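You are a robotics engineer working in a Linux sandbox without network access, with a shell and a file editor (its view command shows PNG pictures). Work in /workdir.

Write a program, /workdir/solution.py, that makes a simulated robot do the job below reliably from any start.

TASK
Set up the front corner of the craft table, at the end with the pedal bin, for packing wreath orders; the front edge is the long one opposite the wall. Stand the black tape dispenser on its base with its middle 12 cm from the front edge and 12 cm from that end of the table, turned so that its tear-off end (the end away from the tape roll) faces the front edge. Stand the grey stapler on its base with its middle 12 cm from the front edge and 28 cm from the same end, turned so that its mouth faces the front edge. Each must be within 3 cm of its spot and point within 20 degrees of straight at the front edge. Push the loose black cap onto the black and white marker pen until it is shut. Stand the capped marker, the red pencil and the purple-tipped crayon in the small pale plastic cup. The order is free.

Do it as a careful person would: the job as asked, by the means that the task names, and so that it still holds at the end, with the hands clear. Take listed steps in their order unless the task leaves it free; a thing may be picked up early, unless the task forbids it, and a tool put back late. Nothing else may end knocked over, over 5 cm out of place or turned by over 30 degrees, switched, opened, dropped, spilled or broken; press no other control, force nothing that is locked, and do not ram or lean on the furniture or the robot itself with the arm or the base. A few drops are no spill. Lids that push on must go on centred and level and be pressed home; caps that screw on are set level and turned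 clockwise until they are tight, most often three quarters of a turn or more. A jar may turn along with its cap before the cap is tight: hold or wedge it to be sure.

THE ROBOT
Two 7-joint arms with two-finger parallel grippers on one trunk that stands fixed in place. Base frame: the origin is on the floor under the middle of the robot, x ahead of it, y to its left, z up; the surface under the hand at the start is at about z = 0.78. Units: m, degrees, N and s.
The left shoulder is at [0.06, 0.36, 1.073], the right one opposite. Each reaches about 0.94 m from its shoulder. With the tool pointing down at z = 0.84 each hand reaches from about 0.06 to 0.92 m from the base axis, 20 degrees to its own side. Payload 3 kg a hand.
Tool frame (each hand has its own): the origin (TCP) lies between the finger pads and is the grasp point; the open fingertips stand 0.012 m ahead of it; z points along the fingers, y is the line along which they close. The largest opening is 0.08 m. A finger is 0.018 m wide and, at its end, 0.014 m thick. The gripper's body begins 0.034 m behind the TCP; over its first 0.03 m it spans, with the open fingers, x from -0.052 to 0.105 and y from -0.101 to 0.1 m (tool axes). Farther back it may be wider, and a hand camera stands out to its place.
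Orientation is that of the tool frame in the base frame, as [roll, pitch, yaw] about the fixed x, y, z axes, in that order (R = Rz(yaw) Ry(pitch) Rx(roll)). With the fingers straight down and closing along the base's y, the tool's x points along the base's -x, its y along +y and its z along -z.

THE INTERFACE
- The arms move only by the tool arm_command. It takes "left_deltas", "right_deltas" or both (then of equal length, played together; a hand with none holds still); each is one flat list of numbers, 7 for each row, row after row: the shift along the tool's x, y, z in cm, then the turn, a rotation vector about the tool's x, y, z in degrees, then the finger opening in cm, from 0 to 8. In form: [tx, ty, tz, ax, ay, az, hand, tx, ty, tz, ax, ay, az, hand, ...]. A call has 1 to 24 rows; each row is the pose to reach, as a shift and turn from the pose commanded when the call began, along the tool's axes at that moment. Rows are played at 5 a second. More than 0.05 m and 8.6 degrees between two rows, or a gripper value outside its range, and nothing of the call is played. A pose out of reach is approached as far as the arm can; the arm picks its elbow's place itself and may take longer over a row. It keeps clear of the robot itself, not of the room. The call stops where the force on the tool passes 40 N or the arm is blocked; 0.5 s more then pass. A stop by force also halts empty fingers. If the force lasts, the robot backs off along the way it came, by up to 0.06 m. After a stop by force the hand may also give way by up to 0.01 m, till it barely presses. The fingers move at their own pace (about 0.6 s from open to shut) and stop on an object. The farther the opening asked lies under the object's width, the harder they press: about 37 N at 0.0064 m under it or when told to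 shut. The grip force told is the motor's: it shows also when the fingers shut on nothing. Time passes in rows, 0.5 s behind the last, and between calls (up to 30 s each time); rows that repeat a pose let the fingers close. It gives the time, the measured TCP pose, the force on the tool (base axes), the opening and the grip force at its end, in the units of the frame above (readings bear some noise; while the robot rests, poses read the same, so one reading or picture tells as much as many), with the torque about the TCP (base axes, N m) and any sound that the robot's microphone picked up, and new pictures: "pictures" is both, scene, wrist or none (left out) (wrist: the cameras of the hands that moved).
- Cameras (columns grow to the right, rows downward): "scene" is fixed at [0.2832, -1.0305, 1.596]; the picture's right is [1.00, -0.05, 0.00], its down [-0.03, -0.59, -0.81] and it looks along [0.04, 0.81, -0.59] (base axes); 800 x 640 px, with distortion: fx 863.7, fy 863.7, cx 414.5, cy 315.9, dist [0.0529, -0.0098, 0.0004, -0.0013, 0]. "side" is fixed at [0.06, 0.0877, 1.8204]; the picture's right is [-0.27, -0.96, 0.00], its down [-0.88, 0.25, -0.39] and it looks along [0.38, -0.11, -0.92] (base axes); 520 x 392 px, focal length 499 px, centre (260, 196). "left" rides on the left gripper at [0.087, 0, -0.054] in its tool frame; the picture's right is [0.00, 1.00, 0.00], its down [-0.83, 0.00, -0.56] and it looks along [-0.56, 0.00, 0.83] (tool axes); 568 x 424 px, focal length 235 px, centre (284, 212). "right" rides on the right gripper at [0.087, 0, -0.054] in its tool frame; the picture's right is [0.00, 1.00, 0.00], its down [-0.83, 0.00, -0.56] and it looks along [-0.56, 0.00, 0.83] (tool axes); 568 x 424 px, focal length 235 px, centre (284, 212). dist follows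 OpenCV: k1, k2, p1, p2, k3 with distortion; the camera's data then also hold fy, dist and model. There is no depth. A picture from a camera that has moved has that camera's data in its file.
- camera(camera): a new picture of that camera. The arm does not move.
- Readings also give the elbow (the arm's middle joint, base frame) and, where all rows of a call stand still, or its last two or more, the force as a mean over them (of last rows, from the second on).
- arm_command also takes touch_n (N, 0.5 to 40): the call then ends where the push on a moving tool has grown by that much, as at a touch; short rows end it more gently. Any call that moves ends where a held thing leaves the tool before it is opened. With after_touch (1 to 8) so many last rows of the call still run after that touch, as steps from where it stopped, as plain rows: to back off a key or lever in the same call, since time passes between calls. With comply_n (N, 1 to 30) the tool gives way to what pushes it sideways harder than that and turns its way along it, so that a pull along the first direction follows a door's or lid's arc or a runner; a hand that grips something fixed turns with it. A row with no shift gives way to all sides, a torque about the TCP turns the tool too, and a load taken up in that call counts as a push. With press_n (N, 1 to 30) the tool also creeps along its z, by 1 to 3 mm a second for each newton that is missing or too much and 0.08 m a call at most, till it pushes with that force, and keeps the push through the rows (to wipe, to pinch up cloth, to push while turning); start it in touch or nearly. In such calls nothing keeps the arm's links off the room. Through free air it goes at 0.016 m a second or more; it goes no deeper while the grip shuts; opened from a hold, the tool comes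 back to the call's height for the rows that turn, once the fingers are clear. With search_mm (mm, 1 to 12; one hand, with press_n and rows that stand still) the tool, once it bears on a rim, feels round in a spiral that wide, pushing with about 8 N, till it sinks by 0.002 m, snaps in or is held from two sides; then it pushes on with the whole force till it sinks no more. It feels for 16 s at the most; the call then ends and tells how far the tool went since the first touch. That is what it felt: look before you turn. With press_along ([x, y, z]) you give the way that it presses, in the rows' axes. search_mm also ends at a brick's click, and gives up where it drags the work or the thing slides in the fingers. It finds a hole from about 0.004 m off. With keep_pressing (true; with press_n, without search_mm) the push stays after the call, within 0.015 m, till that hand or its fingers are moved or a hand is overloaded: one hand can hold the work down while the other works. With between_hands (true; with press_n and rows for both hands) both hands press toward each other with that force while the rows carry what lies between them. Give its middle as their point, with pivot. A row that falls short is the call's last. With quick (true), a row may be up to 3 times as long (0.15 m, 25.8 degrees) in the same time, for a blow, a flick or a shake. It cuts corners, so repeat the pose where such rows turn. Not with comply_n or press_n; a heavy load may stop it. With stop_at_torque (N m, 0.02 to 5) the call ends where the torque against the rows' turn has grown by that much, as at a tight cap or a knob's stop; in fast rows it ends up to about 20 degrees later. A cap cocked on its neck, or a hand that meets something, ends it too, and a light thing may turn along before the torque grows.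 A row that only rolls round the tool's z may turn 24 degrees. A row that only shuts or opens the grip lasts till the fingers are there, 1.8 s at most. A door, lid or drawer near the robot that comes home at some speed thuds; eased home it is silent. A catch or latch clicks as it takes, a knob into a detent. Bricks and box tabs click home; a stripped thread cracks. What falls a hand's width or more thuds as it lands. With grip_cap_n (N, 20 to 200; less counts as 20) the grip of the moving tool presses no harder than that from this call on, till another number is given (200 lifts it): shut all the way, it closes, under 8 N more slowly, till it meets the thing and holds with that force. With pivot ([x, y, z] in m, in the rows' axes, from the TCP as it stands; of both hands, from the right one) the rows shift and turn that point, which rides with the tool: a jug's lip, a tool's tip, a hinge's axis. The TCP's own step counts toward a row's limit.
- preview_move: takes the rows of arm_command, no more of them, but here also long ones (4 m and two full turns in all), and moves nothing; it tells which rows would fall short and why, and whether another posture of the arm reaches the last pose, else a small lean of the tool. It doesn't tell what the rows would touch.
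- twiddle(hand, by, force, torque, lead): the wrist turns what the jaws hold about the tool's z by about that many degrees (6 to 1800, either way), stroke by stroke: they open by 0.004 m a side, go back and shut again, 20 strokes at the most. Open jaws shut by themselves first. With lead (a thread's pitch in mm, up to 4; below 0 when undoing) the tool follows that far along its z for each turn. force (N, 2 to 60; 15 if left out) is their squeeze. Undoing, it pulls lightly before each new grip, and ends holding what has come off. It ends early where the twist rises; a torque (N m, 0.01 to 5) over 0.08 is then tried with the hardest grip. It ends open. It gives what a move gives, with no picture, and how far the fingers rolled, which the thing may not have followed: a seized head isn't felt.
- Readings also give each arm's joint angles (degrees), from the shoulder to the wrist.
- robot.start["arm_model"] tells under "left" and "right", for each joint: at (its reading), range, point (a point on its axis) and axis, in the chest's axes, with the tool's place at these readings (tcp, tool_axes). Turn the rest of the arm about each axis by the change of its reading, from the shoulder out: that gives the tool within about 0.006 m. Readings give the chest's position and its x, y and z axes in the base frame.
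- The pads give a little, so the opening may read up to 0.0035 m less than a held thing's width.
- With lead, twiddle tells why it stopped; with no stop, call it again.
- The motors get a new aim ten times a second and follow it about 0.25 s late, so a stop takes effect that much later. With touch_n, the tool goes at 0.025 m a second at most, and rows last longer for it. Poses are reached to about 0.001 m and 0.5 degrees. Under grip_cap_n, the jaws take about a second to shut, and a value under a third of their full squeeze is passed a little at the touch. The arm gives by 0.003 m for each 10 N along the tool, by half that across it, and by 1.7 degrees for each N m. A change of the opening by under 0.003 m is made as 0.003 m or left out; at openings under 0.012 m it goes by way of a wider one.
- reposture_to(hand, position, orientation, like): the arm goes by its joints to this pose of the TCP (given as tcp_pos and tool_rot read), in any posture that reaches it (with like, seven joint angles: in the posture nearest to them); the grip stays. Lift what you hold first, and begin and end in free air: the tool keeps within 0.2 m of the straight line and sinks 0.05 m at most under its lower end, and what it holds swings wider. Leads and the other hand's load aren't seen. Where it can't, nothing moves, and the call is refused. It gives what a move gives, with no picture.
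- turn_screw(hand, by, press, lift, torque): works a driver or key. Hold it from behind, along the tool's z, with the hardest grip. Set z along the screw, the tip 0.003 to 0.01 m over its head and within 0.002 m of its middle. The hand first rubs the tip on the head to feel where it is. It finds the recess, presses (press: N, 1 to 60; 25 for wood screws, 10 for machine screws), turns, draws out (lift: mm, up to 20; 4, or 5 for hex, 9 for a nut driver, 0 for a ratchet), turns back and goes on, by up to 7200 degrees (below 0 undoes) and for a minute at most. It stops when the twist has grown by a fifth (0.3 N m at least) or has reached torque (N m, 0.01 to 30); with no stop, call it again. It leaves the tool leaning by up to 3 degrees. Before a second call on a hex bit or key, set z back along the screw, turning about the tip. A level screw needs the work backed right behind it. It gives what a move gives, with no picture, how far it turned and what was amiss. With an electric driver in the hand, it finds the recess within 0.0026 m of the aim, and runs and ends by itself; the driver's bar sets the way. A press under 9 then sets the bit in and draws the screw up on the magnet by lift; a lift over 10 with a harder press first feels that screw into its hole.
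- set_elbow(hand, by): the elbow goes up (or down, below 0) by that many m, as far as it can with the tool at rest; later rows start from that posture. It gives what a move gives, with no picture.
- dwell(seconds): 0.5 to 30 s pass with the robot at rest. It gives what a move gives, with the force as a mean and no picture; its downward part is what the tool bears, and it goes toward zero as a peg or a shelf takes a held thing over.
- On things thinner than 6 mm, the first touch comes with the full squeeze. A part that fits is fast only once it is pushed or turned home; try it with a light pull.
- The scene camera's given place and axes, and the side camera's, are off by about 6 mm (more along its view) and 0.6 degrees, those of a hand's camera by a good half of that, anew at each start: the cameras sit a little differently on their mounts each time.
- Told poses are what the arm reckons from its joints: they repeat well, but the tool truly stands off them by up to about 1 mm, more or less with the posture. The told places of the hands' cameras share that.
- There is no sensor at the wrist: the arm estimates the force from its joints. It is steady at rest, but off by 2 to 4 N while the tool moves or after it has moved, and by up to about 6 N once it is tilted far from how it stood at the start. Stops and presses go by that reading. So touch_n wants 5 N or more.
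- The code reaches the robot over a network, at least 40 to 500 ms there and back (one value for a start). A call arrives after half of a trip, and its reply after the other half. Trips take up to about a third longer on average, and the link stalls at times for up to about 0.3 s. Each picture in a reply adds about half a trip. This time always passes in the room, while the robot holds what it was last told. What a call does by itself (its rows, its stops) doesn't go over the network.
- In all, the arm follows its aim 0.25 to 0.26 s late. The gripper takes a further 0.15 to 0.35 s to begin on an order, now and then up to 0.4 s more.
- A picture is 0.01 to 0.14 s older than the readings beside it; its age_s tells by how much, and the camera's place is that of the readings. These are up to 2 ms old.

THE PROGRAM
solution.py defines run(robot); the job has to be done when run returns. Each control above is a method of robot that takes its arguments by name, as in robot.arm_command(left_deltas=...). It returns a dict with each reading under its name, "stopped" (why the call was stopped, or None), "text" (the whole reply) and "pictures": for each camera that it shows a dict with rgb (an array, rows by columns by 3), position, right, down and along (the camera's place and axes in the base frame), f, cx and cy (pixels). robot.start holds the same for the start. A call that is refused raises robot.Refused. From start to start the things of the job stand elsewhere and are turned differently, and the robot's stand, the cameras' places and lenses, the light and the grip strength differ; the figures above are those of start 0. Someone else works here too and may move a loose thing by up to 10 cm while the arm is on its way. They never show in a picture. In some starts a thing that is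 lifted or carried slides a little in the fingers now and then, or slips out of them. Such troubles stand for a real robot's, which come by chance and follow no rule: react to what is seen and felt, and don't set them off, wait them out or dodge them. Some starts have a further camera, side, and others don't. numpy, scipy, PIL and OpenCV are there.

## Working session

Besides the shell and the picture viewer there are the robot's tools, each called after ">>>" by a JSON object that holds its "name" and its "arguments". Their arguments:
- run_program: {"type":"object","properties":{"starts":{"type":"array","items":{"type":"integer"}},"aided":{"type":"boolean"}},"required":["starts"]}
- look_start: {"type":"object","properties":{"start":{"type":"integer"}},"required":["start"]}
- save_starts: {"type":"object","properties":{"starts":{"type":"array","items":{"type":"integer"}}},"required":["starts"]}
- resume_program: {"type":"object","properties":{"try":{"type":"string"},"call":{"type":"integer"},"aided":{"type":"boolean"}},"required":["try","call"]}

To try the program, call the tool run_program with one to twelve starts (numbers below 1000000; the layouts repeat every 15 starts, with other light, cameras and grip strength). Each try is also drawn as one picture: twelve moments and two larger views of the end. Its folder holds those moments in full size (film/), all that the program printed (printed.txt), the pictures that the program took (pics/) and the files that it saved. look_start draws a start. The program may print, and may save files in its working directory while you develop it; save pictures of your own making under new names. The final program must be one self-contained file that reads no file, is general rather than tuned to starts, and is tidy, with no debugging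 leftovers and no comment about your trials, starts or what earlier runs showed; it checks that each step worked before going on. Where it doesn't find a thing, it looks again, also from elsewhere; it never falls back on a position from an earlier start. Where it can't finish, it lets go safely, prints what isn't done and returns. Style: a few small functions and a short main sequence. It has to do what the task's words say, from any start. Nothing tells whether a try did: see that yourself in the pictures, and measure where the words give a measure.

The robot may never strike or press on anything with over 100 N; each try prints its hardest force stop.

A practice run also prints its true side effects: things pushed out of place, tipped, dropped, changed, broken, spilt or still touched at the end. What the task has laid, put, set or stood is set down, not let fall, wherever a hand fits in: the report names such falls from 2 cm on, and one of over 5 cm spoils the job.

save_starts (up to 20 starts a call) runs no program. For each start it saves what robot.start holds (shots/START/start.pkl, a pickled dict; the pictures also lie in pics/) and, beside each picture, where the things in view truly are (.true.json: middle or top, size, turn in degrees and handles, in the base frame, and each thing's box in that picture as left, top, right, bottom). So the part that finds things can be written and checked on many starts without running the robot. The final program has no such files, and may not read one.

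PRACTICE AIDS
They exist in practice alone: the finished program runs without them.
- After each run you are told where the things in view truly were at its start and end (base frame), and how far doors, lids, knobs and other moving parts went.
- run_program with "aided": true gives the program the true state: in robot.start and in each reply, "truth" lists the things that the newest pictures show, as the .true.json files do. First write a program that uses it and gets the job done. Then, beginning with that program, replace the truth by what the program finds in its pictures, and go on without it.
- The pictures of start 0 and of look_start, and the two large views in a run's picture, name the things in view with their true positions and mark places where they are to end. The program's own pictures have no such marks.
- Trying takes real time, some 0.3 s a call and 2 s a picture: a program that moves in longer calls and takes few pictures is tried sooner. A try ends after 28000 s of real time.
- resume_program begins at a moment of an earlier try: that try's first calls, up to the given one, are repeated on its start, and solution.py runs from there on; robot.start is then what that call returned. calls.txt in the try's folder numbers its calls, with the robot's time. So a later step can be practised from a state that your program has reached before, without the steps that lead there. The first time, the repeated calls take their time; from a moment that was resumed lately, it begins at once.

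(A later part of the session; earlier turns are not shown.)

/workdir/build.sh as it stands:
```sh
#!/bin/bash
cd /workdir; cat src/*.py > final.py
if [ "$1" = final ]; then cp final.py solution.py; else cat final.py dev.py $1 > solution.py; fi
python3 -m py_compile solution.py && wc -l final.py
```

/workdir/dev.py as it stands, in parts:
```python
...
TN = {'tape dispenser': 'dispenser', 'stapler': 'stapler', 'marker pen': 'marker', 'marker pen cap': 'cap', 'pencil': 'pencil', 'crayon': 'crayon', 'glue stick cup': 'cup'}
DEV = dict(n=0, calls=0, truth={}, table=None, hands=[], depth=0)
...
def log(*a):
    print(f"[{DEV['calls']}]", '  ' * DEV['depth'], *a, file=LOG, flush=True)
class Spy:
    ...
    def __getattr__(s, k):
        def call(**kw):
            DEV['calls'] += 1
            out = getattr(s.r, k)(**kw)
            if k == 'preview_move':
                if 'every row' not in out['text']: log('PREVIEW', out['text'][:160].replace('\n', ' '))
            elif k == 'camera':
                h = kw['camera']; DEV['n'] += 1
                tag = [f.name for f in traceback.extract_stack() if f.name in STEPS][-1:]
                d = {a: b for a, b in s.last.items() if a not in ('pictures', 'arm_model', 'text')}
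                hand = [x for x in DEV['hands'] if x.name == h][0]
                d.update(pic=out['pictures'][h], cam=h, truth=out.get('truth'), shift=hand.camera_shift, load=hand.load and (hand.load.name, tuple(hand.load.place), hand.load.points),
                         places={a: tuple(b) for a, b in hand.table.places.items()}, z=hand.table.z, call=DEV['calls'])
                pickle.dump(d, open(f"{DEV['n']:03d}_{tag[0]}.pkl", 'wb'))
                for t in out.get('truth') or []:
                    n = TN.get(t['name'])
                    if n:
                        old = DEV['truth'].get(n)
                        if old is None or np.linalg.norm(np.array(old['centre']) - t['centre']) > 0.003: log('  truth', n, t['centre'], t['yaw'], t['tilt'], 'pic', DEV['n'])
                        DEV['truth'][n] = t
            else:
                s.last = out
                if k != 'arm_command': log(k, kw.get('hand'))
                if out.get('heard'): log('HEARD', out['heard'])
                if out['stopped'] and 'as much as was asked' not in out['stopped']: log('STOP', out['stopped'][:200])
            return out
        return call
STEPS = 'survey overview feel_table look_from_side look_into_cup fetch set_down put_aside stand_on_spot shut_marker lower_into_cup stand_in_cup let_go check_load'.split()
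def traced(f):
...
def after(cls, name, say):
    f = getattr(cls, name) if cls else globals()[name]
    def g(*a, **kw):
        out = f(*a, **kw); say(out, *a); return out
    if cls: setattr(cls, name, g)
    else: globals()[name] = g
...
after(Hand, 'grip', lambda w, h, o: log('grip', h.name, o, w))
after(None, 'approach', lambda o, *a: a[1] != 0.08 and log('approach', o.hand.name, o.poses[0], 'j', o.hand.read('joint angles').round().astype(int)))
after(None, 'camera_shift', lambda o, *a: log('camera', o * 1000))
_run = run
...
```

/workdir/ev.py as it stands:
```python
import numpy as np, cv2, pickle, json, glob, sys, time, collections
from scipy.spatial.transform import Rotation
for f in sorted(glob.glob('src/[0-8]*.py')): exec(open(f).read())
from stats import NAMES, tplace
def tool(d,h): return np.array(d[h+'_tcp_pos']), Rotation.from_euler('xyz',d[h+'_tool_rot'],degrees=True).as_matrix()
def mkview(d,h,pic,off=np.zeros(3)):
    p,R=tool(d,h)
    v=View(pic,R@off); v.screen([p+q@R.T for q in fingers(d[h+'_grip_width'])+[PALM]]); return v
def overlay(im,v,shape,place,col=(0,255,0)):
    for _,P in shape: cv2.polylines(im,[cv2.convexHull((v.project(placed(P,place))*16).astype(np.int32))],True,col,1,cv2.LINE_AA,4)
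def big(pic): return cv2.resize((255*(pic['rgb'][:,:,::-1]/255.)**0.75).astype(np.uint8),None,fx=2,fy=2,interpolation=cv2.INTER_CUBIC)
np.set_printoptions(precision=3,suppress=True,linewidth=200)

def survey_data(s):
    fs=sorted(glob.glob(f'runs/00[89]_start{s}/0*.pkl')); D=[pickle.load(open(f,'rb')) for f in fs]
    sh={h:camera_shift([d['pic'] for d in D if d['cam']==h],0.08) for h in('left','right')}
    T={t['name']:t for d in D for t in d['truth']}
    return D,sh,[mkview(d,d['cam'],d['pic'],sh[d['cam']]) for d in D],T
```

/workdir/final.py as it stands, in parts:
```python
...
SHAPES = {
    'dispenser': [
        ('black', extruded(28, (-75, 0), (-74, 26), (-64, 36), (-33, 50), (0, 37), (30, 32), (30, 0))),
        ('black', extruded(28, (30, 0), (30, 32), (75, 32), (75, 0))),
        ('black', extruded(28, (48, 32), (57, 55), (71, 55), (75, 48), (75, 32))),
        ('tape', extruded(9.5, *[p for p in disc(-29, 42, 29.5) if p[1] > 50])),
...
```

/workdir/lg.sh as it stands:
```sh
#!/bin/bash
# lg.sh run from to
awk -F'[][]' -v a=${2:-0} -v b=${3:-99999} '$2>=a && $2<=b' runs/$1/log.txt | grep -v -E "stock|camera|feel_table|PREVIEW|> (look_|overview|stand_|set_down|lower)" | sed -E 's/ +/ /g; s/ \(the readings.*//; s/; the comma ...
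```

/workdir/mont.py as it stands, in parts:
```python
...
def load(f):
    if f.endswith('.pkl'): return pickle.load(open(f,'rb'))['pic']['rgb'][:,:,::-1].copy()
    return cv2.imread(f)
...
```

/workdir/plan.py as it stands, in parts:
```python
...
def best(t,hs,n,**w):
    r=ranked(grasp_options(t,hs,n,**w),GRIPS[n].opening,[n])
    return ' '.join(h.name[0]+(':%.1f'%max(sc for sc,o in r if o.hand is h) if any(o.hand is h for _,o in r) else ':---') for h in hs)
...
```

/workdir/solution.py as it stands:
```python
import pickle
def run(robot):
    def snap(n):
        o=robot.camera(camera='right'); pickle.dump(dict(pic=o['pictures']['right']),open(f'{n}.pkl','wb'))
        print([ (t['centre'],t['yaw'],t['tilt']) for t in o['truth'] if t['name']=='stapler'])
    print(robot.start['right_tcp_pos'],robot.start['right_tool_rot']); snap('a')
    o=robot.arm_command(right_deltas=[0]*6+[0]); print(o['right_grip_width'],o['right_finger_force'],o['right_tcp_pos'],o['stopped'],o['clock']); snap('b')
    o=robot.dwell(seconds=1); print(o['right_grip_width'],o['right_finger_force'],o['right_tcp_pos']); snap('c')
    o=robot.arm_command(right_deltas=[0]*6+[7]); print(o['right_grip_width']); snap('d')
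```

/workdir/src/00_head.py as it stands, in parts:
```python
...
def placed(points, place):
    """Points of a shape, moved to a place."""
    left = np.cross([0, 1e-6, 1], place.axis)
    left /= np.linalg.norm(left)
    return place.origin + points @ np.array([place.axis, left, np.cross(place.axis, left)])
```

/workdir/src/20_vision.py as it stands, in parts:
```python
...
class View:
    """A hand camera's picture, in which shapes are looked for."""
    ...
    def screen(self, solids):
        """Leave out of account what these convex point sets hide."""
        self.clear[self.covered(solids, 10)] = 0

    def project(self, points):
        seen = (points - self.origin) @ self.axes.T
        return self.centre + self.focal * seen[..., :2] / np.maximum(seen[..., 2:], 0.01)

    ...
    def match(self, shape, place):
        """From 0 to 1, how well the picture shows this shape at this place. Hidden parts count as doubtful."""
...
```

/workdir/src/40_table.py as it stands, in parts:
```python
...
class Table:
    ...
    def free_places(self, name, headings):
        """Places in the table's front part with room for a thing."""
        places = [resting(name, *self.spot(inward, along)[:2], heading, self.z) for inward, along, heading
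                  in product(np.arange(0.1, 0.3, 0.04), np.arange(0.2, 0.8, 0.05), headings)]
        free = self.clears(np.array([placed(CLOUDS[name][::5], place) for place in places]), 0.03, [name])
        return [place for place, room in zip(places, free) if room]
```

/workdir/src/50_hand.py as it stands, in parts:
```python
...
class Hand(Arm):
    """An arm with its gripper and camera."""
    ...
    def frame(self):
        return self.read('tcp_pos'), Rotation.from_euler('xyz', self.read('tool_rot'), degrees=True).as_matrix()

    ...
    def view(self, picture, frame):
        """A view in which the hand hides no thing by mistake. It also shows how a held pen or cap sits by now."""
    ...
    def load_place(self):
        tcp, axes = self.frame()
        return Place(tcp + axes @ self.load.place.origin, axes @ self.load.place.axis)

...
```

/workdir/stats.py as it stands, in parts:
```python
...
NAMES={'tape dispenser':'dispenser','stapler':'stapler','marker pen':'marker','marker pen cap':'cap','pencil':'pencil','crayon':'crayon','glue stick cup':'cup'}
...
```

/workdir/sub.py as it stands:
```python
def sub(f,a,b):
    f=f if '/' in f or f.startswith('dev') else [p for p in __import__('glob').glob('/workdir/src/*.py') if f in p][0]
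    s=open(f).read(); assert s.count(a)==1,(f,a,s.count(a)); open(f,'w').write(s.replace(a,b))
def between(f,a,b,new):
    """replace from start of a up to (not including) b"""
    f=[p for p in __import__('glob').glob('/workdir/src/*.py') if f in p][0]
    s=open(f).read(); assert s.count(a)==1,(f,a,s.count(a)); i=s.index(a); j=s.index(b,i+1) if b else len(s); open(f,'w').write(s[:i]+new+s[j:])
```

```bash
cd /workdir; python3 - <<'E'
from sub import *
sub('table',"np.arange(0.1, 0.3, 0.04), np.arange(0.2, 0.8, 0.05), headings)]","np.arange(0.1, 0.35, 0.04), np.arange(0.2, 0.8, 0.05), headings)\n                  if inward > 0.3 or along > 0.38]")
sub('dev.py',"let_go check_load'","let_go push_cap_on'")
sub('dev.py',"after(None, 'camera_shift'","""def _cl(self, view, f=Hand.check_load):
    n, a, _ = self.load; f(self, view); b = self.load.place; tcp, axes = self.frame(); t = DEV['truth'].get(n.split()[-1])
    ang = lambda p: round(np.degrees(np.arctan2(p.axis[2], p.axis[0])), 1)
    log('check', n, 'before', (a.origin[::2] * 1000).round(1), ang(a), 'after', (b.origin[::2] * 1000).round(1), ang(b), 'true', t and ((np.array(t['centre']) - tcp) @ axes * 1000)[::2].round(1), round(view.match(SHAPES[n], self.load_place()), 2))
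Hand.check_load = _cl
after(None, 'camera_shift'""")
sub('dev.py',"lambda o, *a: a[1] != 0.08 and log('approach'","lambda o, *a: a[1] != 0.08 and log('approach'")
sub('dev.py',"if k != 'arm_command': log(k, kw.get('hand'))","if k != 'arm_command' and any(h.load and h.name == kw.get('hand') for h in DEV['hands']): log(k, kw.get('hand'), 'WITH LOAD')")
E
cat > dev_inhand.py <<'E'
ROUNDS = 5
def _inhand(self, *a):
    if self.load:
        out = self.robot.r.camera(camera='scene'); DEV['calls'] += 1
        tcp, axes = self.frame()
        for t in out.get('truth') or []:
            if TN.get(t['name']) == self.load.name.split()[-1]:
                now = ((np.array(t['centre']) - tcp) @ axes * 1000).round(1); key = self.name
                old = DEV.setdefault('held', {}).get(key)
                if old is not None and np.linalg.norm(now - old) > 2.5: log('SLID', self.load.name, old, '->', now, t['yaw'], t['tilt'])
                DEV['held'][key] = now
def _took(_, h, name, place):
    if not any(f.name == 'check_load' for f in traceback.extract_stack()): DEV.setdefault('held', {}).pop(h.name, None); _inhand(h)
after(Hand, 'follow', lambda _, h, *a: _inhand(h))
after(Hand, 'take', _took)
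E
./build.sh dev_inhand.py
```

```text
1138 final.py
```

>>> {"name": "run_program", "arguments": {"starts": [3,4,5,6,7,8], "aided": true}}

```text
start 3: the program ran to its end; ended at 775 s after 557 calls; force stops 1, the hardest at 40 N; side effects: none; picture: runs/014_start3/film.png
truly, at the start (base frame, m): marker pen middle [0.541, -0.01, 0.789], turned 0.0 degrees; glue stick cup middle [0.672, 0.069, 0.81], turned -140.0 degrees; pencil middle [0.349, 0.113, 0.784], turned -110.0 degrees; crayon middle [0.431, 0.39, 0.784], turned 10.0 degrees; tape dispenser middle [0.48, 0.1, 0.816], turned -120.0 degrees; craft table right corner top [0.43, -0.11, 0.78], turned -90.0 degrees; stapler middle [0.521, 0.448, 0.796], turned -90.0 degrees; bead jar lid middle [0.815, -0.155, 0.859], turned -90.0 degrees; marker pen cap middle [0.54, -0.21, 0.802], turned -90.0 degrees; small bowl middle [0.71, -0.08, 0.801], turned -90.0 degrees; sponge middle [0.73, -0.24, 0.796]; bead jar middle [0.815, -0.155, 0.821], turned -90.0 degrees; brush water jar middle [0.87, -0.26, 0.822], turned -90.0 degrees; stapler arm middle [0.521, 0.446, 0.821], turned to -0.0 degrees (shut 0.0, open 9.0); paint dish middle [0.885, -0.06, 0.793], turned -90.0 degrees; plywood plaque middle [0.85, 0.08, 0.783], turned -86.0 degrees
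truly, at the end (base frame, m): marker pen middle [0.524, 0.074, 0.789], turned 90.0 degrees; glue stick cup middle [0.672, 0.069, 0.81], turned -140.0 degrees; pencil middle [0.349, 0.113, 0.784], turned -110.0 degrees; crayon middle [0.668, 0.066, 0.83], turned -160.0 degrees; tape dispenser middle [0.421, -0.207, 0.816], turned 0.0 degrees; craft table right corner top [0.43, -0.11, 0.78], turned -90.0 degrees; stapler middle [0.424, -0.048, 0.796], turned 0.0 degrees
truly, parts that move: stapler arm turns from 0 (shut) to 9 (open) degrees: -0 at the start, -0 to 0.2 on the way, -0 at the end
Setback: the cap does not snap on
While clearing the right hand: it found no way there; nothing moved
Setback: the right hand was stopped on its way
Setback: the cap does not snap on
While clearing the right hand: it found no way there; nothing moved
Setback: it found no way there; nothing moved
Setback: the crayon is not to be seen
Not done: capped marker, crayon, pencil
cpu 71 calls 557

start 4: the program ran to its end; ended at 508 s after 279 calls; force stops 1, the hardest at 40 N; side effects: none; picture: runs/014_start4/film.png
truly, at the start (base frame, m): marker pen middle [0.441, 0.04, 0.789], turned 0.0 degrees; glue stick cup middle [0.55, 0.216, 0.81], turned -112.0 degrees; pencil middle [0.265, 0.185, 0.784], turned 85.0 degrees; crayon middle [0.404, 0.482, 0.784], turned -20.0 degrees; tape dispenser middle [0.38, 0.15, 0.816], turned -120.0 degrees; craft table right corner top [0.33, -0.06, 0.78], turned -90.0 degrees; stapler middle [0.395, 0.347, 0.796], turned -90.0 degrees; marker pen cap middle [0.44, -0.16, 0.802], turned -90.0 degrees; small bowl middle [0.61, -0.03, 0.801], turned -90.0 degrees; stapler arm middle [0.395, 0.346,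 0.821], turned to -0.0 degrees (shut 0.0, open 9.0); bead jar lid middle [0.715, -0.105, 0.859], turned -90.0 degrees; sponge middle [0.63, -0.19, 0.796]; bead jar middle [0.715, -0.105, 0.821], turned -90.0 degrees
truly, at the end (base frame, m): marker pen middle [0.55, 0.198, 0.84], turned -165.0 degrees; glue stick cup middle [0.546, 0.212, 0.81], turned -106.0 degrees; pencil middle [0.566, 0.19, 0.859], turned 112.0 degrees; crayon middle [0.53, 0.213, 0.826], turned -65.0 degrees; tape dispenser middle [0.318, -0.162, 0.816], turned 1.0 degrees; craft table right corner top [0.33, -0.06, 0.78], turned -90.0 degrees; stapler middle [0.315, -0.003, 0.796], turned 0.0 degrees
truly, parts that move: stapler arm turns from 0 (shut) to 9 (open) degrees: -0 at the start, -0 to 0.1 on the way, -0 at the end
All is in its place.
cpu 53 calls 279

start 5: the program ran to its end; ended at 412 s after 254 calls; force stops 0; side effects: none; picture: runs/014_start5/film.png
truly, at the start (base frame, m): marker pen middle [0.441, 0.04, 0.789], turned 0.0 degrees; glue stick cup middle [0.453, -0.076, 0.81], turned 33.0 degrees; pencil middle [0.22, 0.184, 0.784], turned -75.0 degrees; crayon middle [0.433, 0.403, 0.784], turned 153.0 degrees; tape dispenser middle [0.38, 0.15, 0.816], turned -120.0 degrees; craft table right corner top [0.33, -0.06, 0.78], turned -90.0 degrees; stapler middle [0.357, 0.319, 0.796], turned -90.0 degrees; bead jar lid middle [0.715, -0.105, 0.859], turned -90.0 degrees; sponge middle [0.63, -0.19, 0.796]; bead jar middle [0.715, -0.105, 0.821], turned -90.0 degrees; marker pen cap middle [0.44, -0.16, 0.802], turned -90.0 degrees; small bowl middle [0.61, -0.03, 0.801], turned -90.0 degrees; brush water jar middle [0.77, -0.21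, 0.822], turned -90.0 degrees; stapler arm middle [0.357, 0.318, 0.821], turned to -0.0 degrees (shut 0.0, open 9.0); paint dish middle [0.785, -0.01, 0.793], turned -90.0 degrees; craft brush middle [0.89, -0.149, 0.784], turned -87.0 degrees
truly, at the end (base frame, m): marker pen middle [0.441, 0.04, 0.789], turned 0.0 degrees; glue stick cup middle [0.453, -0.076, 0.81], turned 33.0 degrees; pencil middle [0.454, -0.044, 0.856], turned 94.0 degrees; crayon middle [0.443, -0.092, 0.83], turned -114.0 degrees; tape dispenser middle [0.318, -0.159, 0.816], turned 0.0 degrees; craft table right corner top [0.33, -0.06, 0.78], turned -90.0 degrees; stapler middle [0.318, 0.001, 0.796], turned 0.0 degrees
truly, parts that move: stapler arm turns from 0 (shut) to 9 (open) degrees: -0 at the start, -0 to 0.2 on the way, -0 at the end
Setback: what is in the way cannot be moved
Setback: what is in the way cannot be moved
Setback: the crayon is not to be seen in the cup
Setback: the crayon is not to be seen
Setback: what is in the way cannot be moved
Not done: capped marker, crayon
cpu 71 calls 254

start 6: the program ran to its end; ended at 616 s after 367 calls; force stops 1, the hardest at 40 N; side effects: none; picture: runs/014_start6/film.png
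truly, at the start (base frame, m): marker pen middle [0.491, -0.11, 0.789], turned 0.0 degrees; glue stick cup middle [0.551, -0.204, 0.81], turned 113.0 degrees; pencil middle [0.304, 0.159, 0.784], turned -94.0 degrees; crayon middle [0.405, 0.322, 0.784], turned 92.0 degrees; tape dispenser middle [0.43, 0.0, 0.816], turned -120.0 degrees; craft table right corner top [0.38, -0.21, 0.78], turned -90.0 degrees; stapler middle [0.302, 0.341, 0.796], turned -90.0 degrees; bead jar lid middle [0.765, -0.255, 0.859], turned -90.0 degrees; sponge middle [0.68, -0.34, 0.796]; marker pen cap middle [0.49, -0.31, 0.802], turned -90.0 degrees; bead jar middle [0.765, -0.255, 0.821], turned -90.0 degrees; small bowl middle [0.66, -0.18, 0.801], turned -90.0 degrees; brush water jar middle [0.82, -0.36, 0.822], turned -90.0 degrees; plywood plaque middle [0.8, -0.02, 0.783], turned -86.0 degrees; paint dish middle [0.835, -0.16, 0.793], turned -90.0 degrees; welcome sign middle [0.763, 0.472, 0.801], turned -84.0 degrees
truly, at the end (base frame, m): marker pen middle [0.552, -0.218, 0.84], turned 16.0 degrees; glue stick cup middle [0.551, -0.204, 0.81], turned 114.0 degrees; pencil middle [0.547, -0.196, 0.869], turned -177.0 degrees; crayon middle [0.536, -0.199, 0.825], turned -80.0 degrees; tape dispenser middle [0.373, -0.306, 0.816], turned 0.0 degrees; craft table right corner top [0.38, -0.21, 0.78], turned -90.0 degrees; stapler middle [0.302, 0.341, 0.796], turned -90.0 degrees; stapler arm middle [0.302, 0.34, 0.821], turned to -0.0 degrees (shut 0.0, open 9.0); marker pen cap middle [0.556, -0.243, 0.887], turned 41.0 degrees
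truly, parts that move: stapler arm turns from 0 (shut) to 9 (open) degrees: -0 at the start, -0 to -0 on the way, -0 at the end
Setback: the left hand was stopped on its way
While clearing the left hand: the dispenser slipped out of the fingers
Setback: the capped marker does not reach the bottom of the cup
Setback: it found no way there; nothing moved
Setback: it found no way there; nothing moved
Setback: the pencil is not to be seen in the cup
Not done: stapler, crayon, pencil
cpu 78 calls 367

start 7: the program ran to its end; ended at 722 s after 583 calls; force stops 2, the hardest at 43 N; side effects: none; picture: runs/014_start7/film.png
truly, at the start (base frame, m): marker pen middle [0.541, -0.01, 0.789], turned 0.0 degrees; glue stick cup middle [0.714, 0.135, 0.81], turned -107.0 degrees; pencil middle [0.384, 0.138, 0.784], turned 97.0 degrees; crayon middle [0.402, 0.281, 0.784], turned -20.0 degrees; tape dispenser middle [0.519, 0.145, 0.816], turned -120.0 degrees; craft table right corner top [0.43, -0.11, 0.78], turned -90.0 degrees; stapler middle [0.371, 0.441, 0.796], turned -90.0 degrees; stapler arm middle [0.371, 0.44, 0.821], turned to -0.0 degrees (shut 0.0, open 9.0); marker pen cap middle [0.54, -0.21, 0.802], turned -90.0 degrees; bead jar lid middle [0.815, -0.155, 0.859], turned -90.0 degrees; small bowl middle [0.71, -0.08, 0.801], turned -90.0 degrees; sponge middle [0.73, -0.24, 0.796]; bead jar middle [0.815, -0.155, 0.821], turned -90.0 degrees
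truly, at the end (base frame, m): marker pen middle [0.598, -0.081, 0.789], turned -4.0 degrees; glue stick cup middle [0.714, 0.135, 0.81], turned -107.0 degrees; pencil middle [0.708, 0.146, 0.87], turned -56.0 degrees; crayon middle [0.728, 0.14, 0.828], turned 24.0 degrees; tape dispenser middle [0.419, -0.21, 0.816], turned 1.0 degrees; craft table right corner top [0.43, -0.11, 0.78], turned -90.0 degrees; stapler middle [0.414, -0.052, 0.796], turned 2.0 degrees
truly, parts that move: stapler arm turns from 0 (shut) to 9 (open) degrees: -0 at the start, -0 to -0 on the way, -0 at the end
Setback: the dispenser slipped out of the fingers
While clearing the right hand: the right hand was stopped on its way
Setback: the cap does not snap on
While clearing the right hand: it found no way there; nothing moved
Setback: the cap is not to be seen
Setback: the cap does not snap on
While clearing the right hand: it found no way there; nothing moved
While clearing the left hand: the left hand was stopped on its way
Setback: the cup is not where it was
Not done: capped marker
cpu 73 calls 583

start 8: the program ran to its end; ended at 549 s after 354 calls; force stops 1, the hardest at 51 N; side effects: none; picture: runs/014_start8/film.png
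truly, at the start (base frame, m): marker pen middle [0.491, 0.04, 0.789], turned 0.0 degrees; glue stick cup middle [0.555, 0.159, 0.81], turned -15.0 degrees; pencil middle [0.262, 0.139, 0.784], turned 88.0 degrees; crayon middle [0.408, 0.375, 0.784], turned 132.0 degrees; tape dispenser middle [0.43, 0.15, 0.816], turned -120.0 degrees; craft table right corner top [0.38, -0.06, 0.78], turned -90.0 degrees; stapler middle [0.5, 0.491, 0.796], turned -90.0 degrees; stapler arm middle [0.5, 0.49, 0.821], turned to -0.0 degrees (shut 0.0, open 9.0); marker pen cap middle [0.49, -0.16, 0.802], turned -90.0 degrees; small bowl middle [0.66, -0.03, 0.801], turned -90.0 degrees; sponge middle [0.68, -0.19, 0.796]; bead jar lid middle [0.765, -0.105, 0.859], turned -90.0 degrees; bead jar middle [0.765, -0.105, 0.821], turned -90.0 degrees
truly, at the end (base frame, m): marker pen middle [0.553, 0.143, 0.841], turned -161.0 degrees; glue stick cup middle [0.553, 0.158, 0.81], turned -11.0 degrees; pencil middle [0.533, 0.183, 0.857], turned 142.0 degrees; crayon middle [0.556, 0.175, 0.827], turned -34.0 degrees; tape dispenser middle [0.366, -0.159, 0.816], turned 0.0 degrees; craft table right corner top [0.38, -0.06, 0.78], turned -90.0 degrees; stapler middle [0.371, 0.002, 0.796], turned 0.0 degrees
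truly, parts that move: stapler arm turns from 0 (shut) to 9 (open) degrees: -0 at the start, -0 to -0 on the way, -0 at the end
Setback: it found no way there; nothing moved
Setback: no hand has room and reach for it
While clearing the right hand: no hand has room and reach for it
Setback: the left hand was stopped on its way
While clearing the right hand: no hand has room and reach for it
While clearing the left hand: it found no way there; nothing moved
Setback: the fingers missed the pencil
Setback: the crayon is not to be seen in the cup
Not done: crayon
cpu 76 calls 354
```

```bash
cd /workdir
W=140 ./lg.sh 014_start3 50 330 | grep -v -E "feel (left|right) left mm 0\.|> (fetch|let_go|put_aside)" | head -70
```

```text
[52] feel right left mm 8.4 F [ 0.1 -0.7 -5.8]
[53] grip right 0.08 0.08
[55] truth dispenser [0.42, -0.207, 0.816] 0.0 0 pic 9
[55] find dispenser True 0.81 err mm [3.5, -0.4, -36.4] az 180 tilt 90 true 0.0 0
[58] find dispenser True 0.72 err mm [-0.5, 1.1, -36.4] az 180 tilt 90 true 0.0 0
[58] > shut_marker
[64] approach left [ 0.538 -0.02 0.874 90. 0. ] j [ 37 26 1 114 0 40 -51]
[65] find marker True 0.83 err mm [0.7, -0.7, -0.4] az 90 tilt 90 true 0.0 90
[68] grip left 0 0.0163
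[73] approach left [ 0.55 0.134 0.872 270. 45.201] j [ 29 18 -14 130 77 49 44]
[77] approach right [ 0.538 -0.212 0.898 0. 0. ] j [ 16 8 2 137 -1 34 -162]
[78] truth marker [0.55, 0.124, 0.877] -177.0 45 pic 12
[78] truth dispenser [0.412, -0.144, 0.816] 4.0 0 pic 12
[78] find cap True 0.87 err mm [-0.2, -0.8, 0.1] az 0 tilt 0 true -90.0 0
[81] grip right 0 0.0177
[85] approach right [ 0.55 -0.115 0.975 270. -44.9 ] j [ 12 6 5 132 64 48 -120]
[87] > push_cap_on left right
[88] truth marker [0.55, -0.017, 0.878] -178.0 45 pic 13
[88] truth cap [0.551, -0.105, 0.964] -180.0 45 pic 13
[88] check marker before [10.2 4.5] 0.2 after [10.8 1.6] -1.9 true [11. 3.9] 0.71
[89] check cap before [ 0.2 15.2] 90.1 after [ 0.7 14.2] 88.4 true [ 0.4 14.8] 0.65
[94] feel right left mm 18.3 F [-1.1 -1.1 -1.7]
[95] STOP stopped in row 10 (right hand): it sank and bears again, or is held from two sides
[97] > push_cap_on left right
[98] truth marker [0.552, -0.009, 0.865] -175.0 51 pic 15
[98] check marker before [10.8 1.6] -1.9 after [10.3 1.9] 0.6 true [10.4 4.6] 0.73
[99] check cap before [ 0.7 14.2] 88.4 after [ 5.5 12.3] 86.2 true [ 2. 14.3] 0.63
[104] feel right left mm 27.2 F [ 0.9 -0.7 -2.3]
[105] STOP stopped in row 10 (right hand): it sank and bears again, or is held from two sides
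[107] > push_cap_on left right
[108] truth cap [0.55, -0.101, 0.965] 180.0 40 pic 17
[108] check marker before [10.3 1.9] 0.6 after [8.7 2.4] 1.9 true [9.7 3.9] 0.73
[109] check cap before [ 5.5 12.3] 86.2 after [ 7. 13.1] 93.1 true [ 1.9 13.3] 0.62
[114] feel right left mm 16.2 F [-0.6 -1.9 -0.6]
[115] STOP stopped in row 10 (right hand): it sank and bears again, or is held from two sides
[117] SETBACK the cap does not snap on
[193] approach left [ 0.529 0.073 0.809 180. 1.92 ] j [ 49 28 -16 125 17 31 19]
[194] feel left left mm 10.0 F [0.6 0.8 1.3]
[195] grip left 0.04 0.0394
[197] truth marker [0.521, 0.073, 0.789] 90.0 90 pic 19
[197] truth cap [0.549, -0.1, 1.067] 180.0 33 pic 19
[197] find marker True 0.83 err mm [1.8, 1.3, -0.4] az 180 tilt 90 true 90.0 90
[199] > survey
[214] truth cap [0.361, -0.249, 1.066] 90.0 28 pic 23
[218] truth cap [0.5, -0.209, 1.065] 90.0 28 pic 24
[222] truth cap [0.64, -0.17, 1.066] 90.0 29 pic 25
[222] check cap before [ 7. 13.1] 93.1 after [ 7. 13.1] 93.1 true [ 3.1 13.3] 0.0
[222] check cap before [ 7. 13.1] 93.1 after [ 7. 13.1] 93.1 true [ 3.1 13.3] 0.0
[222] check cap before [ 7. 13.1] 93.1 after [ 7.6 12.6] 90.3 true [ 3.1 13.3] 0.74
[226] truth cap [0.418, -0.235, 0.928] -176.0 7 pic 26
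[226] check cap before [ 7.6 12.6] 90.3 after [ 4.7 13. ] 86.2 true [ 2.6 13.9] 0.71
[226] find dispenser True 0.67 err mm [-2.8, 1.5, -36.4] az -174 tilt 90 true 4.0 0
[230] truth cap [0.419, -0.141, 0.893] 96.0 8 pic 27
[230] check cap before [ 4.7 13. ] 86.2 after [ 5.4 13.6] 89.7 true [ 2.7 13.7] 0.68
[230] find dispenser True 0.78 err mm [-1.3, -0.4, -36.4] az -176 tilt 90 true 4.0 0
[231] STOP stopped in row 4 (right hand): the force on the tool passed its limit at 40 N
[231] SETBACK the right hand was stopped on its way
[234] approach right [ 0.605 -0.027 0.834 180. -0.33 ] j [ -4 42 39 105 -37 45 54]
[235] feel right left mm 9.9 F [ 1.9 -0.7 -0.3]
[236] grip right 0.04 0.0398
[238] truth cap [0.6, -0.028, 0.802] 90.0 0 pic 28
[238] find cap True 0.88 err mm [-2.0, 0.1, 0.1] az 0 tilt 0 true 90.0 0
[240] > survey
[267] find dispenser True 0.74 err mm [-2.7, 1.2, -36.4] az -175 tilt 90 true 4.0 0
[272] find dispenser True 0.86 err mm [-1.8, -0.6, -36.4] az -176 tilt 90 true 4.0 0
[275] grip right 0 0.0579
[280] feel right left mm 8.1 F [ 0.4 -0.1 -7.3]
[281] grip right 0.08 0.08
[283] truth dispenser [0.421, -0.207, 0.816] 0.0 0 pic 37
[283] find dispenser True 0.86 err mm [-1.0, -0.0, -36.4] az 179 tilt 90 true 0.0 0
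```

```bash
cd /workdir; for s in 3 4 5 6 7 8; do echo "== $s"; W=135 ./lg.sh 014_start$s | grep -E "SLID|STOP|SETBACK|HEARD|LOAD" | grep -v "it sank and"; done
```

```text
== 3
[117] SETBACK the cap does not snap on
[231] STOP stopped in row 4 (right hand): the force on the tool passed its limit at 40 N
[231] SETBACK the right hand was stopped on its way
[346] SLID cap [ 0.3 0.1 13.6] -> [7.8 0.1 9.4] 174.0 3
[346] SETBACK the cap does not snap on
[555] SETBACK the crayon is not to be seen
== 4
[27] STOP stopped in row 20 (left hand): the force on the tool passed its limit at 40 N
[99] SLID cap [-4.4 0. 15.5] -> [-0.1 0.6 13.2] 177.0 24
[107] HEARD snap
[164] SLID crayon [-32.2 0.5 15.9] -> [-31.5 0.6 19.5] 104.0 76
== 5
[64] SETBACK no hand has room and reach for it
[64] SETBACK what is in the way cannot be moved
[86] SETBACK no hand has room and reach for it
[86] SETBACK what is in the way cannot be moved
[179] SETBACK the crayon is not to be seen in the cup
[201] SETBACK the crayon is not to be seen
[252] SETBACK no hand has room and reach for it
[252] SETBACK what is in the way cannot be moved
== 6
[56] STOP stopped in row 12 (left hand): the force on the tool passed its limit at 40 N
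[56] SETBACK the left hand was stopped on its way
[58] SETBACK the dispenser slipped out of the fingers
[97] SLID dispenser [11.2 0.2 9.8] -> [10. -0.1 12.4] -1.0 9
[139] HEARD snap
[153] SETBACK the capped marker does not reach the bottom of the cup
[365] SETBACK the pencil is not to be seen in the cup
== 7
[50] STOP stopped in row 9 (right hand): the held thing left the tool
[50] SETBACK the dispenser slipped out of the fingers
[51] STOP stopped in row 2 (right hand): the held thing left the tool
[161] SETBACK the cap does not snap on
[263] SETBACK the cap is not to be seen
[366] SLID pencil [-50.1 1.8 19. ] -> [-48.8 0.5 22.1] 75.0 70
[439] SLID cap [ 1.5 -0.2 14.3] -> [10. -0.2 5.8] -116.0 8
[443] SLID marker [11.5 -1.1 4.4] -> [ 1.3 -1.1 13.4] 175.0 128
[449] SETBACK the cap does not snap on
[535] reposture_to left WITH LOAD
[537] STOP stopped in row 11 (left hand): the force on the tool passed its limit at 41 N
[537] SETBACK the left hand was stopped on its way
[540] SLID marker [ 1.3 -0.4 12.9] -> [-1.6 0. 7.2] 86.0 127
[565] SETBACK the cup is not where it was
[577] SLID marker [-2.7 -0. 7. ] -> [3.1 1.1 4.4] -8.0 164
[578] STOP stopped in row 4 (left hand): the force on the tool passed its limit at 43 N
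[580] HEARD thud
== 8
[97] SLID cap [-5.5 -0.5 15.8] -> [-2.2 0.2 14.2] -149.0 31
[105] HEARD snap
[197] SETBACK no hand has room and reach for it
[197] SETBACK no hand has room and reach for it
[204] STOP stopped in row 6 (right hand): the force on the tool passed its limit at 51 N
[204] SETBACK the left hand was stopped on its way
[204] SETBACK no hand has room and reach for it
[247] SETBACK the fingers missed the pencil
[294] SLID pencil [-50.9 -0.5 18.7] -> [-51.7 0.8 20.8] -14.0 73
[352] SETBACK the crayon is not to be seen in the cup
```

```bash
cd /workdir; echo == 6; ./lg.sh 014_start6 44 100; echo == 7;  ./lg.sh 014_start7 44 82; echo == 8; ./lg.sh 014_start8 170 250; echo == 4; ./lg.sh 014_start4 90 108
```

```text
== 6
[50] find dispenser True 0.81 err mm [0.6, 1.3, -36.0] az 60 tilt 90 true -120.0 0
[52] feel left left mm 0.8 F [ 1.5 0.6 -0.7]
[53] grip left 0 0.058
[56] STOP stopped in row 12 (left hand): the force on the tool passed its limit at 40 N
[56] SETBACK the left hand was stopped on its way
[56] > let_go
[56] > put_aside left
[58] SETBACK the dispenser slipped out of the fingers
[58] > survey
[63] truth dispenser [0.505, 0.069, 0.817] -88.0 2 pic 9
[83] find dispenser True 0.76 err mm [-0.5, -0.7, -37.0] az 92 tilt 90 true -88.0 2
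[83] > fetch dispenser
[90] find dispenser True 0.75 err mm [-0.2, 0.8, -37.0] az 92 tilt 90 true -88.0 2
[92] feel left left mm 0.4 F [-1. -1.2 -1.5]
[93] grip left 0 0.0583
[97] SLID dispenser [11.2 0.2 9.8] -> [10. -0.1 12.4] -1.0 9
[98] feel left left mm 15.2 F [ 0. -0.6 -6.4]
[99] grip left 0.08 0.08
== 7
[44] find dispenser True 0.82 err mm [0.5, -0.1, -36.8] az 61 tilt 90 true -120.0 0
[46] feel right left mm 0.4 F [ 0.4 -0.1 -1.7]
[47] grip right 0 0.0582
[50] STOP stopped in row 9 (right hand): the held thing left the tool
[50] SETBACK the dispenser slipped out of the fingers
[50] > let_go
[51] STOP stopped in row 2 (right hand): the held thing left the tool
[51] > survey
[56] truth dispenser [0.429, 0.062, 0.816] -102.0 0 pic 9
[78] find dispenser True 0.83 err mm [0.7, 0.1, -36.8] az 81 tilt 90 true -102.0 0
[78] > fetch dispenser
== 8
[181] find cup True 0.74 err mm [-0.2, -0.5, -0.1] az 0 tilt 0 true -15.0 0
[186] find cup True 0.6 err mm [0.8, -0.5, -0.1] az 0 tilt 0 true -15.0 0
[186] in cup capped marker True [0.62, 0.58] err mm [-0.5, -0.1, -3.1] az -95 tilt 26 true -170.0 29
[186] > fetch crayon
[188] approach right [ 0.432 0.348 0.874 312.149 -10. ] j [ 54 61 12 53 -1 62 -72]
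[189] find crayon True 0.8 err mm [-0.5, -0.9, -0.1] az 132 tilt 90 true 132.0 0
[191] feel right left mm 0.3 F [-0.3 -0.2 0.9]
[192] grip right 0 0.0067
[196] approach right [ 0.457 0.27 0.948 345. 56.07 ] j [ 82 44 -20 83 -51 60 -67]
[197] truth crayon [0.452, 0.272, 0.912] 165.0 66 pic 33
[197] check crayon before [-31.8 15.5] 170.1 after [ -3.8 -37.1] -129.7 true [-32.8 15.2] 0.35
[197] find cup True 0.75 err mm [2.3, -2.8, -0.1] az 0 tilt 0 true -15.0 0
[197] SETBACK no hand has room and reach for it
[197] > let_go
[197] > put_aside right
[197] SETBACK no hand has room and reach for it
[197] > survey
[204] STOP stopped in row 6 (right hand): the force on the tool passed its limit at 51 N
[204] SETBACK the left hand was stopped on its way
[204] > let_go
[204] > put_aside right
[204] SETBACK no hand has room and reach for it
[206] > survey
[209] truth crayon [0.469, 0.261, 0.91] 167.0 59 pic 35
[222] truth crayon [0.453, -0.261, 1.053] 0.0 30 pic 38
[226] truth crayon [0.593, -0.22, 1.052] 0.0 30 pic 39
[230] truth crayon [0.732, -0.18, 1.052] 0.0 30 pic 40
[230] check crayon before [ -3.8 -37.1] -129.7 after [ -3.8 -37.1] -129.7 true [-31.6 15.6] 0.0
[230] check crayon before [ -3.8 -37.1] -129.7 after [ -3.8 -37.1] -129.7 true [-31.6 15.6] 0.0
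[230] check crayon before [ -3.8 -37.1] -129.7 after [-10.4 -29.9] -140.1 true [-31.6 15.6] 0.39
[234] truth crayon [0.531, 0.142, 1.006] 30.0 11 pic 41
[234] check crayon before [-10.4 -29.9] -140.1 after [-11.9 -28.2] -143.5 true [-32.1 15.7] 0.38
[234] find cup True 0.75 err mm [-0.5, -0.5, -0.1] az 0 tilt 0 true -15.0 0
[238] truth crayon [0.568, 0.136, 1.005] 120.0 11 pic 42
[238] check crayon before [-11.9 -28.2] -143.5 after [-13.7 -26.9] -136.6 true [-32.4 15.6] 0.38
[238] find cup True 0.6 err mm [1.0, -0.7, -0.1] az 0 tilt 0 true -15.0 0
[238] in cup capped marker True [0.64, 0.59] err mm [-0.2, -0.3, -3.1] az -93 tilt 26 true -170.0 29
[238] > fetch pencil
[241] approach right [ 0.259 0.093 0.874 267.851 -10. ] j [ 74 9 -7 145 16 18 -35]
[242] truth crayon [0.26, 0.126, 0.865] 88.0 4 pic 43
[242] check crayon before [-13.7 -26.9] -136.6 after [ -1.3 -37.3] -116.0 true [-32.1 15.7] 0.36
[242] find pencil True 0.71 err mm [0.3, 2.0, -0.4] az 88 tilt 90 true 88.0 0
[245] feel right left mm 7.0 F [0.3 1.6 2.3]
[246] grip right 0.03 0.0295
[247] SETBACK the fingers missed the pencil
[247] > let_go
[249] > survey
== 4
[90] truth marker [0.449, -0.018, 0.878] -173.0 45 pic 13
[90] truth cap [0.447, -0.102, 0.968] -179.0 45 pic 13
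[90] check marker before [10. 4.9] -0.0 after [12.8 1.7] -3.9 true [10.5 4.7] 0.68
[91] check cap before [-0.6 15.3] 89.9 after [-4.1 14.8] 87.8 true [-5.4 15.6] 0.65
[96] feel right left mm 26.2 F [-2.6 1.8 2. ]
[97] STOP stopped in row 10 (right hand): it sank and bears again, or is held from two sides
[99] SLID cap [-4.4 0. 15.5] -> [-0.1 0.6 13.2] 177.0 24
[99] > push_cap_on left right
[100] truth marker [0.448, -0.006, 0.863] -173.0 46 pic 15
[100] truth cap [0.447, -0.109, 0.962] 177.0 24 pic 15
[100] check marker before [12.8 1.7] -3.9 after [10.4 2.7] -6.2 true [8.4 5. ] 0.67
[101] check cap before [-4.1 14.8] 87.8 after [ 2.7 12.3] 77.2 true [-0.8 12.5] 0.62
[106] feel right left mm 13.8 F [-1.8 3.6 1.8]
[107] HEARD snap
[107] STOP stopped in row 10 (right hand): it sank and bears again, or is held from two sides
[108] grip left 0.04 0.0398
```

```bash
cd /workdir
cat > data.py <<'E'
from ev import *
def frames(pattern):
    for f in sorted(glob.glob(pattern)):
        d=pickle.load(open(f,'rb')); d['f']=f[5:-4]; d['T']={NAMES[t['name']]:t for t in d['truth'] or [] if t['name'] in NAMES}
        yield d
def bare(d):
    p,R=tool(d,d['cam']); v=View(d['pic'],R@d['shift']); v.screen([p+PALM@R.T]); return v
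def true_held(d):
    """true origin and angle of the held thing in the tool frame"""
    n=d['load'][0]; t=d['T'].get(n.split()[-1]); p,R=tool(d,d['cam'])
    if not t: return None
    o=(np.array(t['centre'])-p)@R; a0=d['load'][1][1]; best=None
    for ang in np.radians(np.arange(0,360,.25)):
        a=np.array([np.cos(ang),0,np.sin(ang)]); w=R@a
        if n in('cap','marker','capped marker'): e=abs(np.degrees(np.arccos((-1 if n=='cap' else 1)*w[2]))-t['tilt'])
        else: e=abs(abs(w[2])*t['size'][0]+np.sqrt(1-w[2]**2)*.004-(t['foot_top_z'][1]-t['foot_top_z'][0]))*1e3
        e+=.02*np.degrees(np.arccos(np.clip(a@a0,-1,1)))
        if best is None or e<best[0]: best=e,a
    return Place(o,best[1])
def crop(d,shape,place,w=150,z=2.0):
    v=bare(d); im=big(d['pic']); o=im.copy(); overlay(o,v,shape,place); c=np.vstack([v.project(placed(P,place)) for _,P in shape])
    x=int(np.clip(c[:,0].mean(),w//2,1136-w//2)); return im[:,x-w//2:x+w//2],o[:,x-w//2:x+w//2]
E
python3 - <<'E'
from data import *
ims=[];cnt=collections.Counter()
for d in frames('runs/01[014]_start*/*.pkl'):
    if d['load'] and d['load'][0] not in SPOTS and ('lower' in d['f'] or 'push' in d['f'] or 'shut' in d['f']):
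        n=d['load'][0]; cnt[n]+=1; t=true_held(d)
        if t and cnt[n] in(3,7):
            p,R=tool(d,d['cam']); a,b=crop(d,SHAPES[n],Place(p+R@t.origin,R@t.axis),170); ims.append(b); print(d['f'],n,t, d['T'][n.split()[-1]]['size'])
print(cnt); cv2.imwrite('v/a.png',np.hstack(ims))
E
```

```text
010_start0/078_lower_into_cup pencil Place(origin=array([-0.045, -0.   ,  0.018]), axis=array([-0.981,  0.   ,  0.195])) [0.172, 0.008, 0.008]
011_start1/032_lower_into_cup crayon Place(origin=array([-0.03 , -0.   ,  0.015]), axis=array([-0.986,  0.   ,  0.169])) [0.092, 0.008, 0.008]
011_start1/036_lower_into_cup pencil Place(origin=array([-0.026, -0.   ,  0.007]), axis=array([-0.992,  0.   , -0.126])) [0.172, 0.008, 0.008]
011_start2/013_shut_marker marker Place(origin=array([0.009, 0.   , 0.004]), axis=array([1.   , 0.   , 0.004])) [0.018, 0.018, 0.12]
011_start2/014_shut_marker cap Place(origin=array([-0.012, -0.   ,  0.016]), axis=array([0.004, 0.   , 1.   ])) [0.018, 0.018, 0.045]
014_start3/041_push_cap_on marker Place(origin=array([ 0.011, -0.   ,  0.003]), axis=array([1., 0., 0.])) [0.018, 0.018, 0.12]
014_start3/042_push_cap_on cap Place(origin=array([-0.001, -0.001,  0.015]), axis=array([0., 0., 1.])) [0.018, 0.018, 0.045]
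014_start4/017_lower_into_cup capped marker Place(origin=array([0.02 , 0.001, 0.061]), axis=array([-0.263,  0.   , -0.965])) [0.018, 0.018, 0.12]
014_start6/054_lower_into_cup crayon Place(origin=array([-0.032,  0.001,  0.016]), axis=array([-0.981,  0.   ,  0.195])) [0.092, 0.008, 0.008]
Counter({'marker': 20, 'cap': 20, 'pencil': 14, 'crayon': 10, 'capped marker': 6})
```

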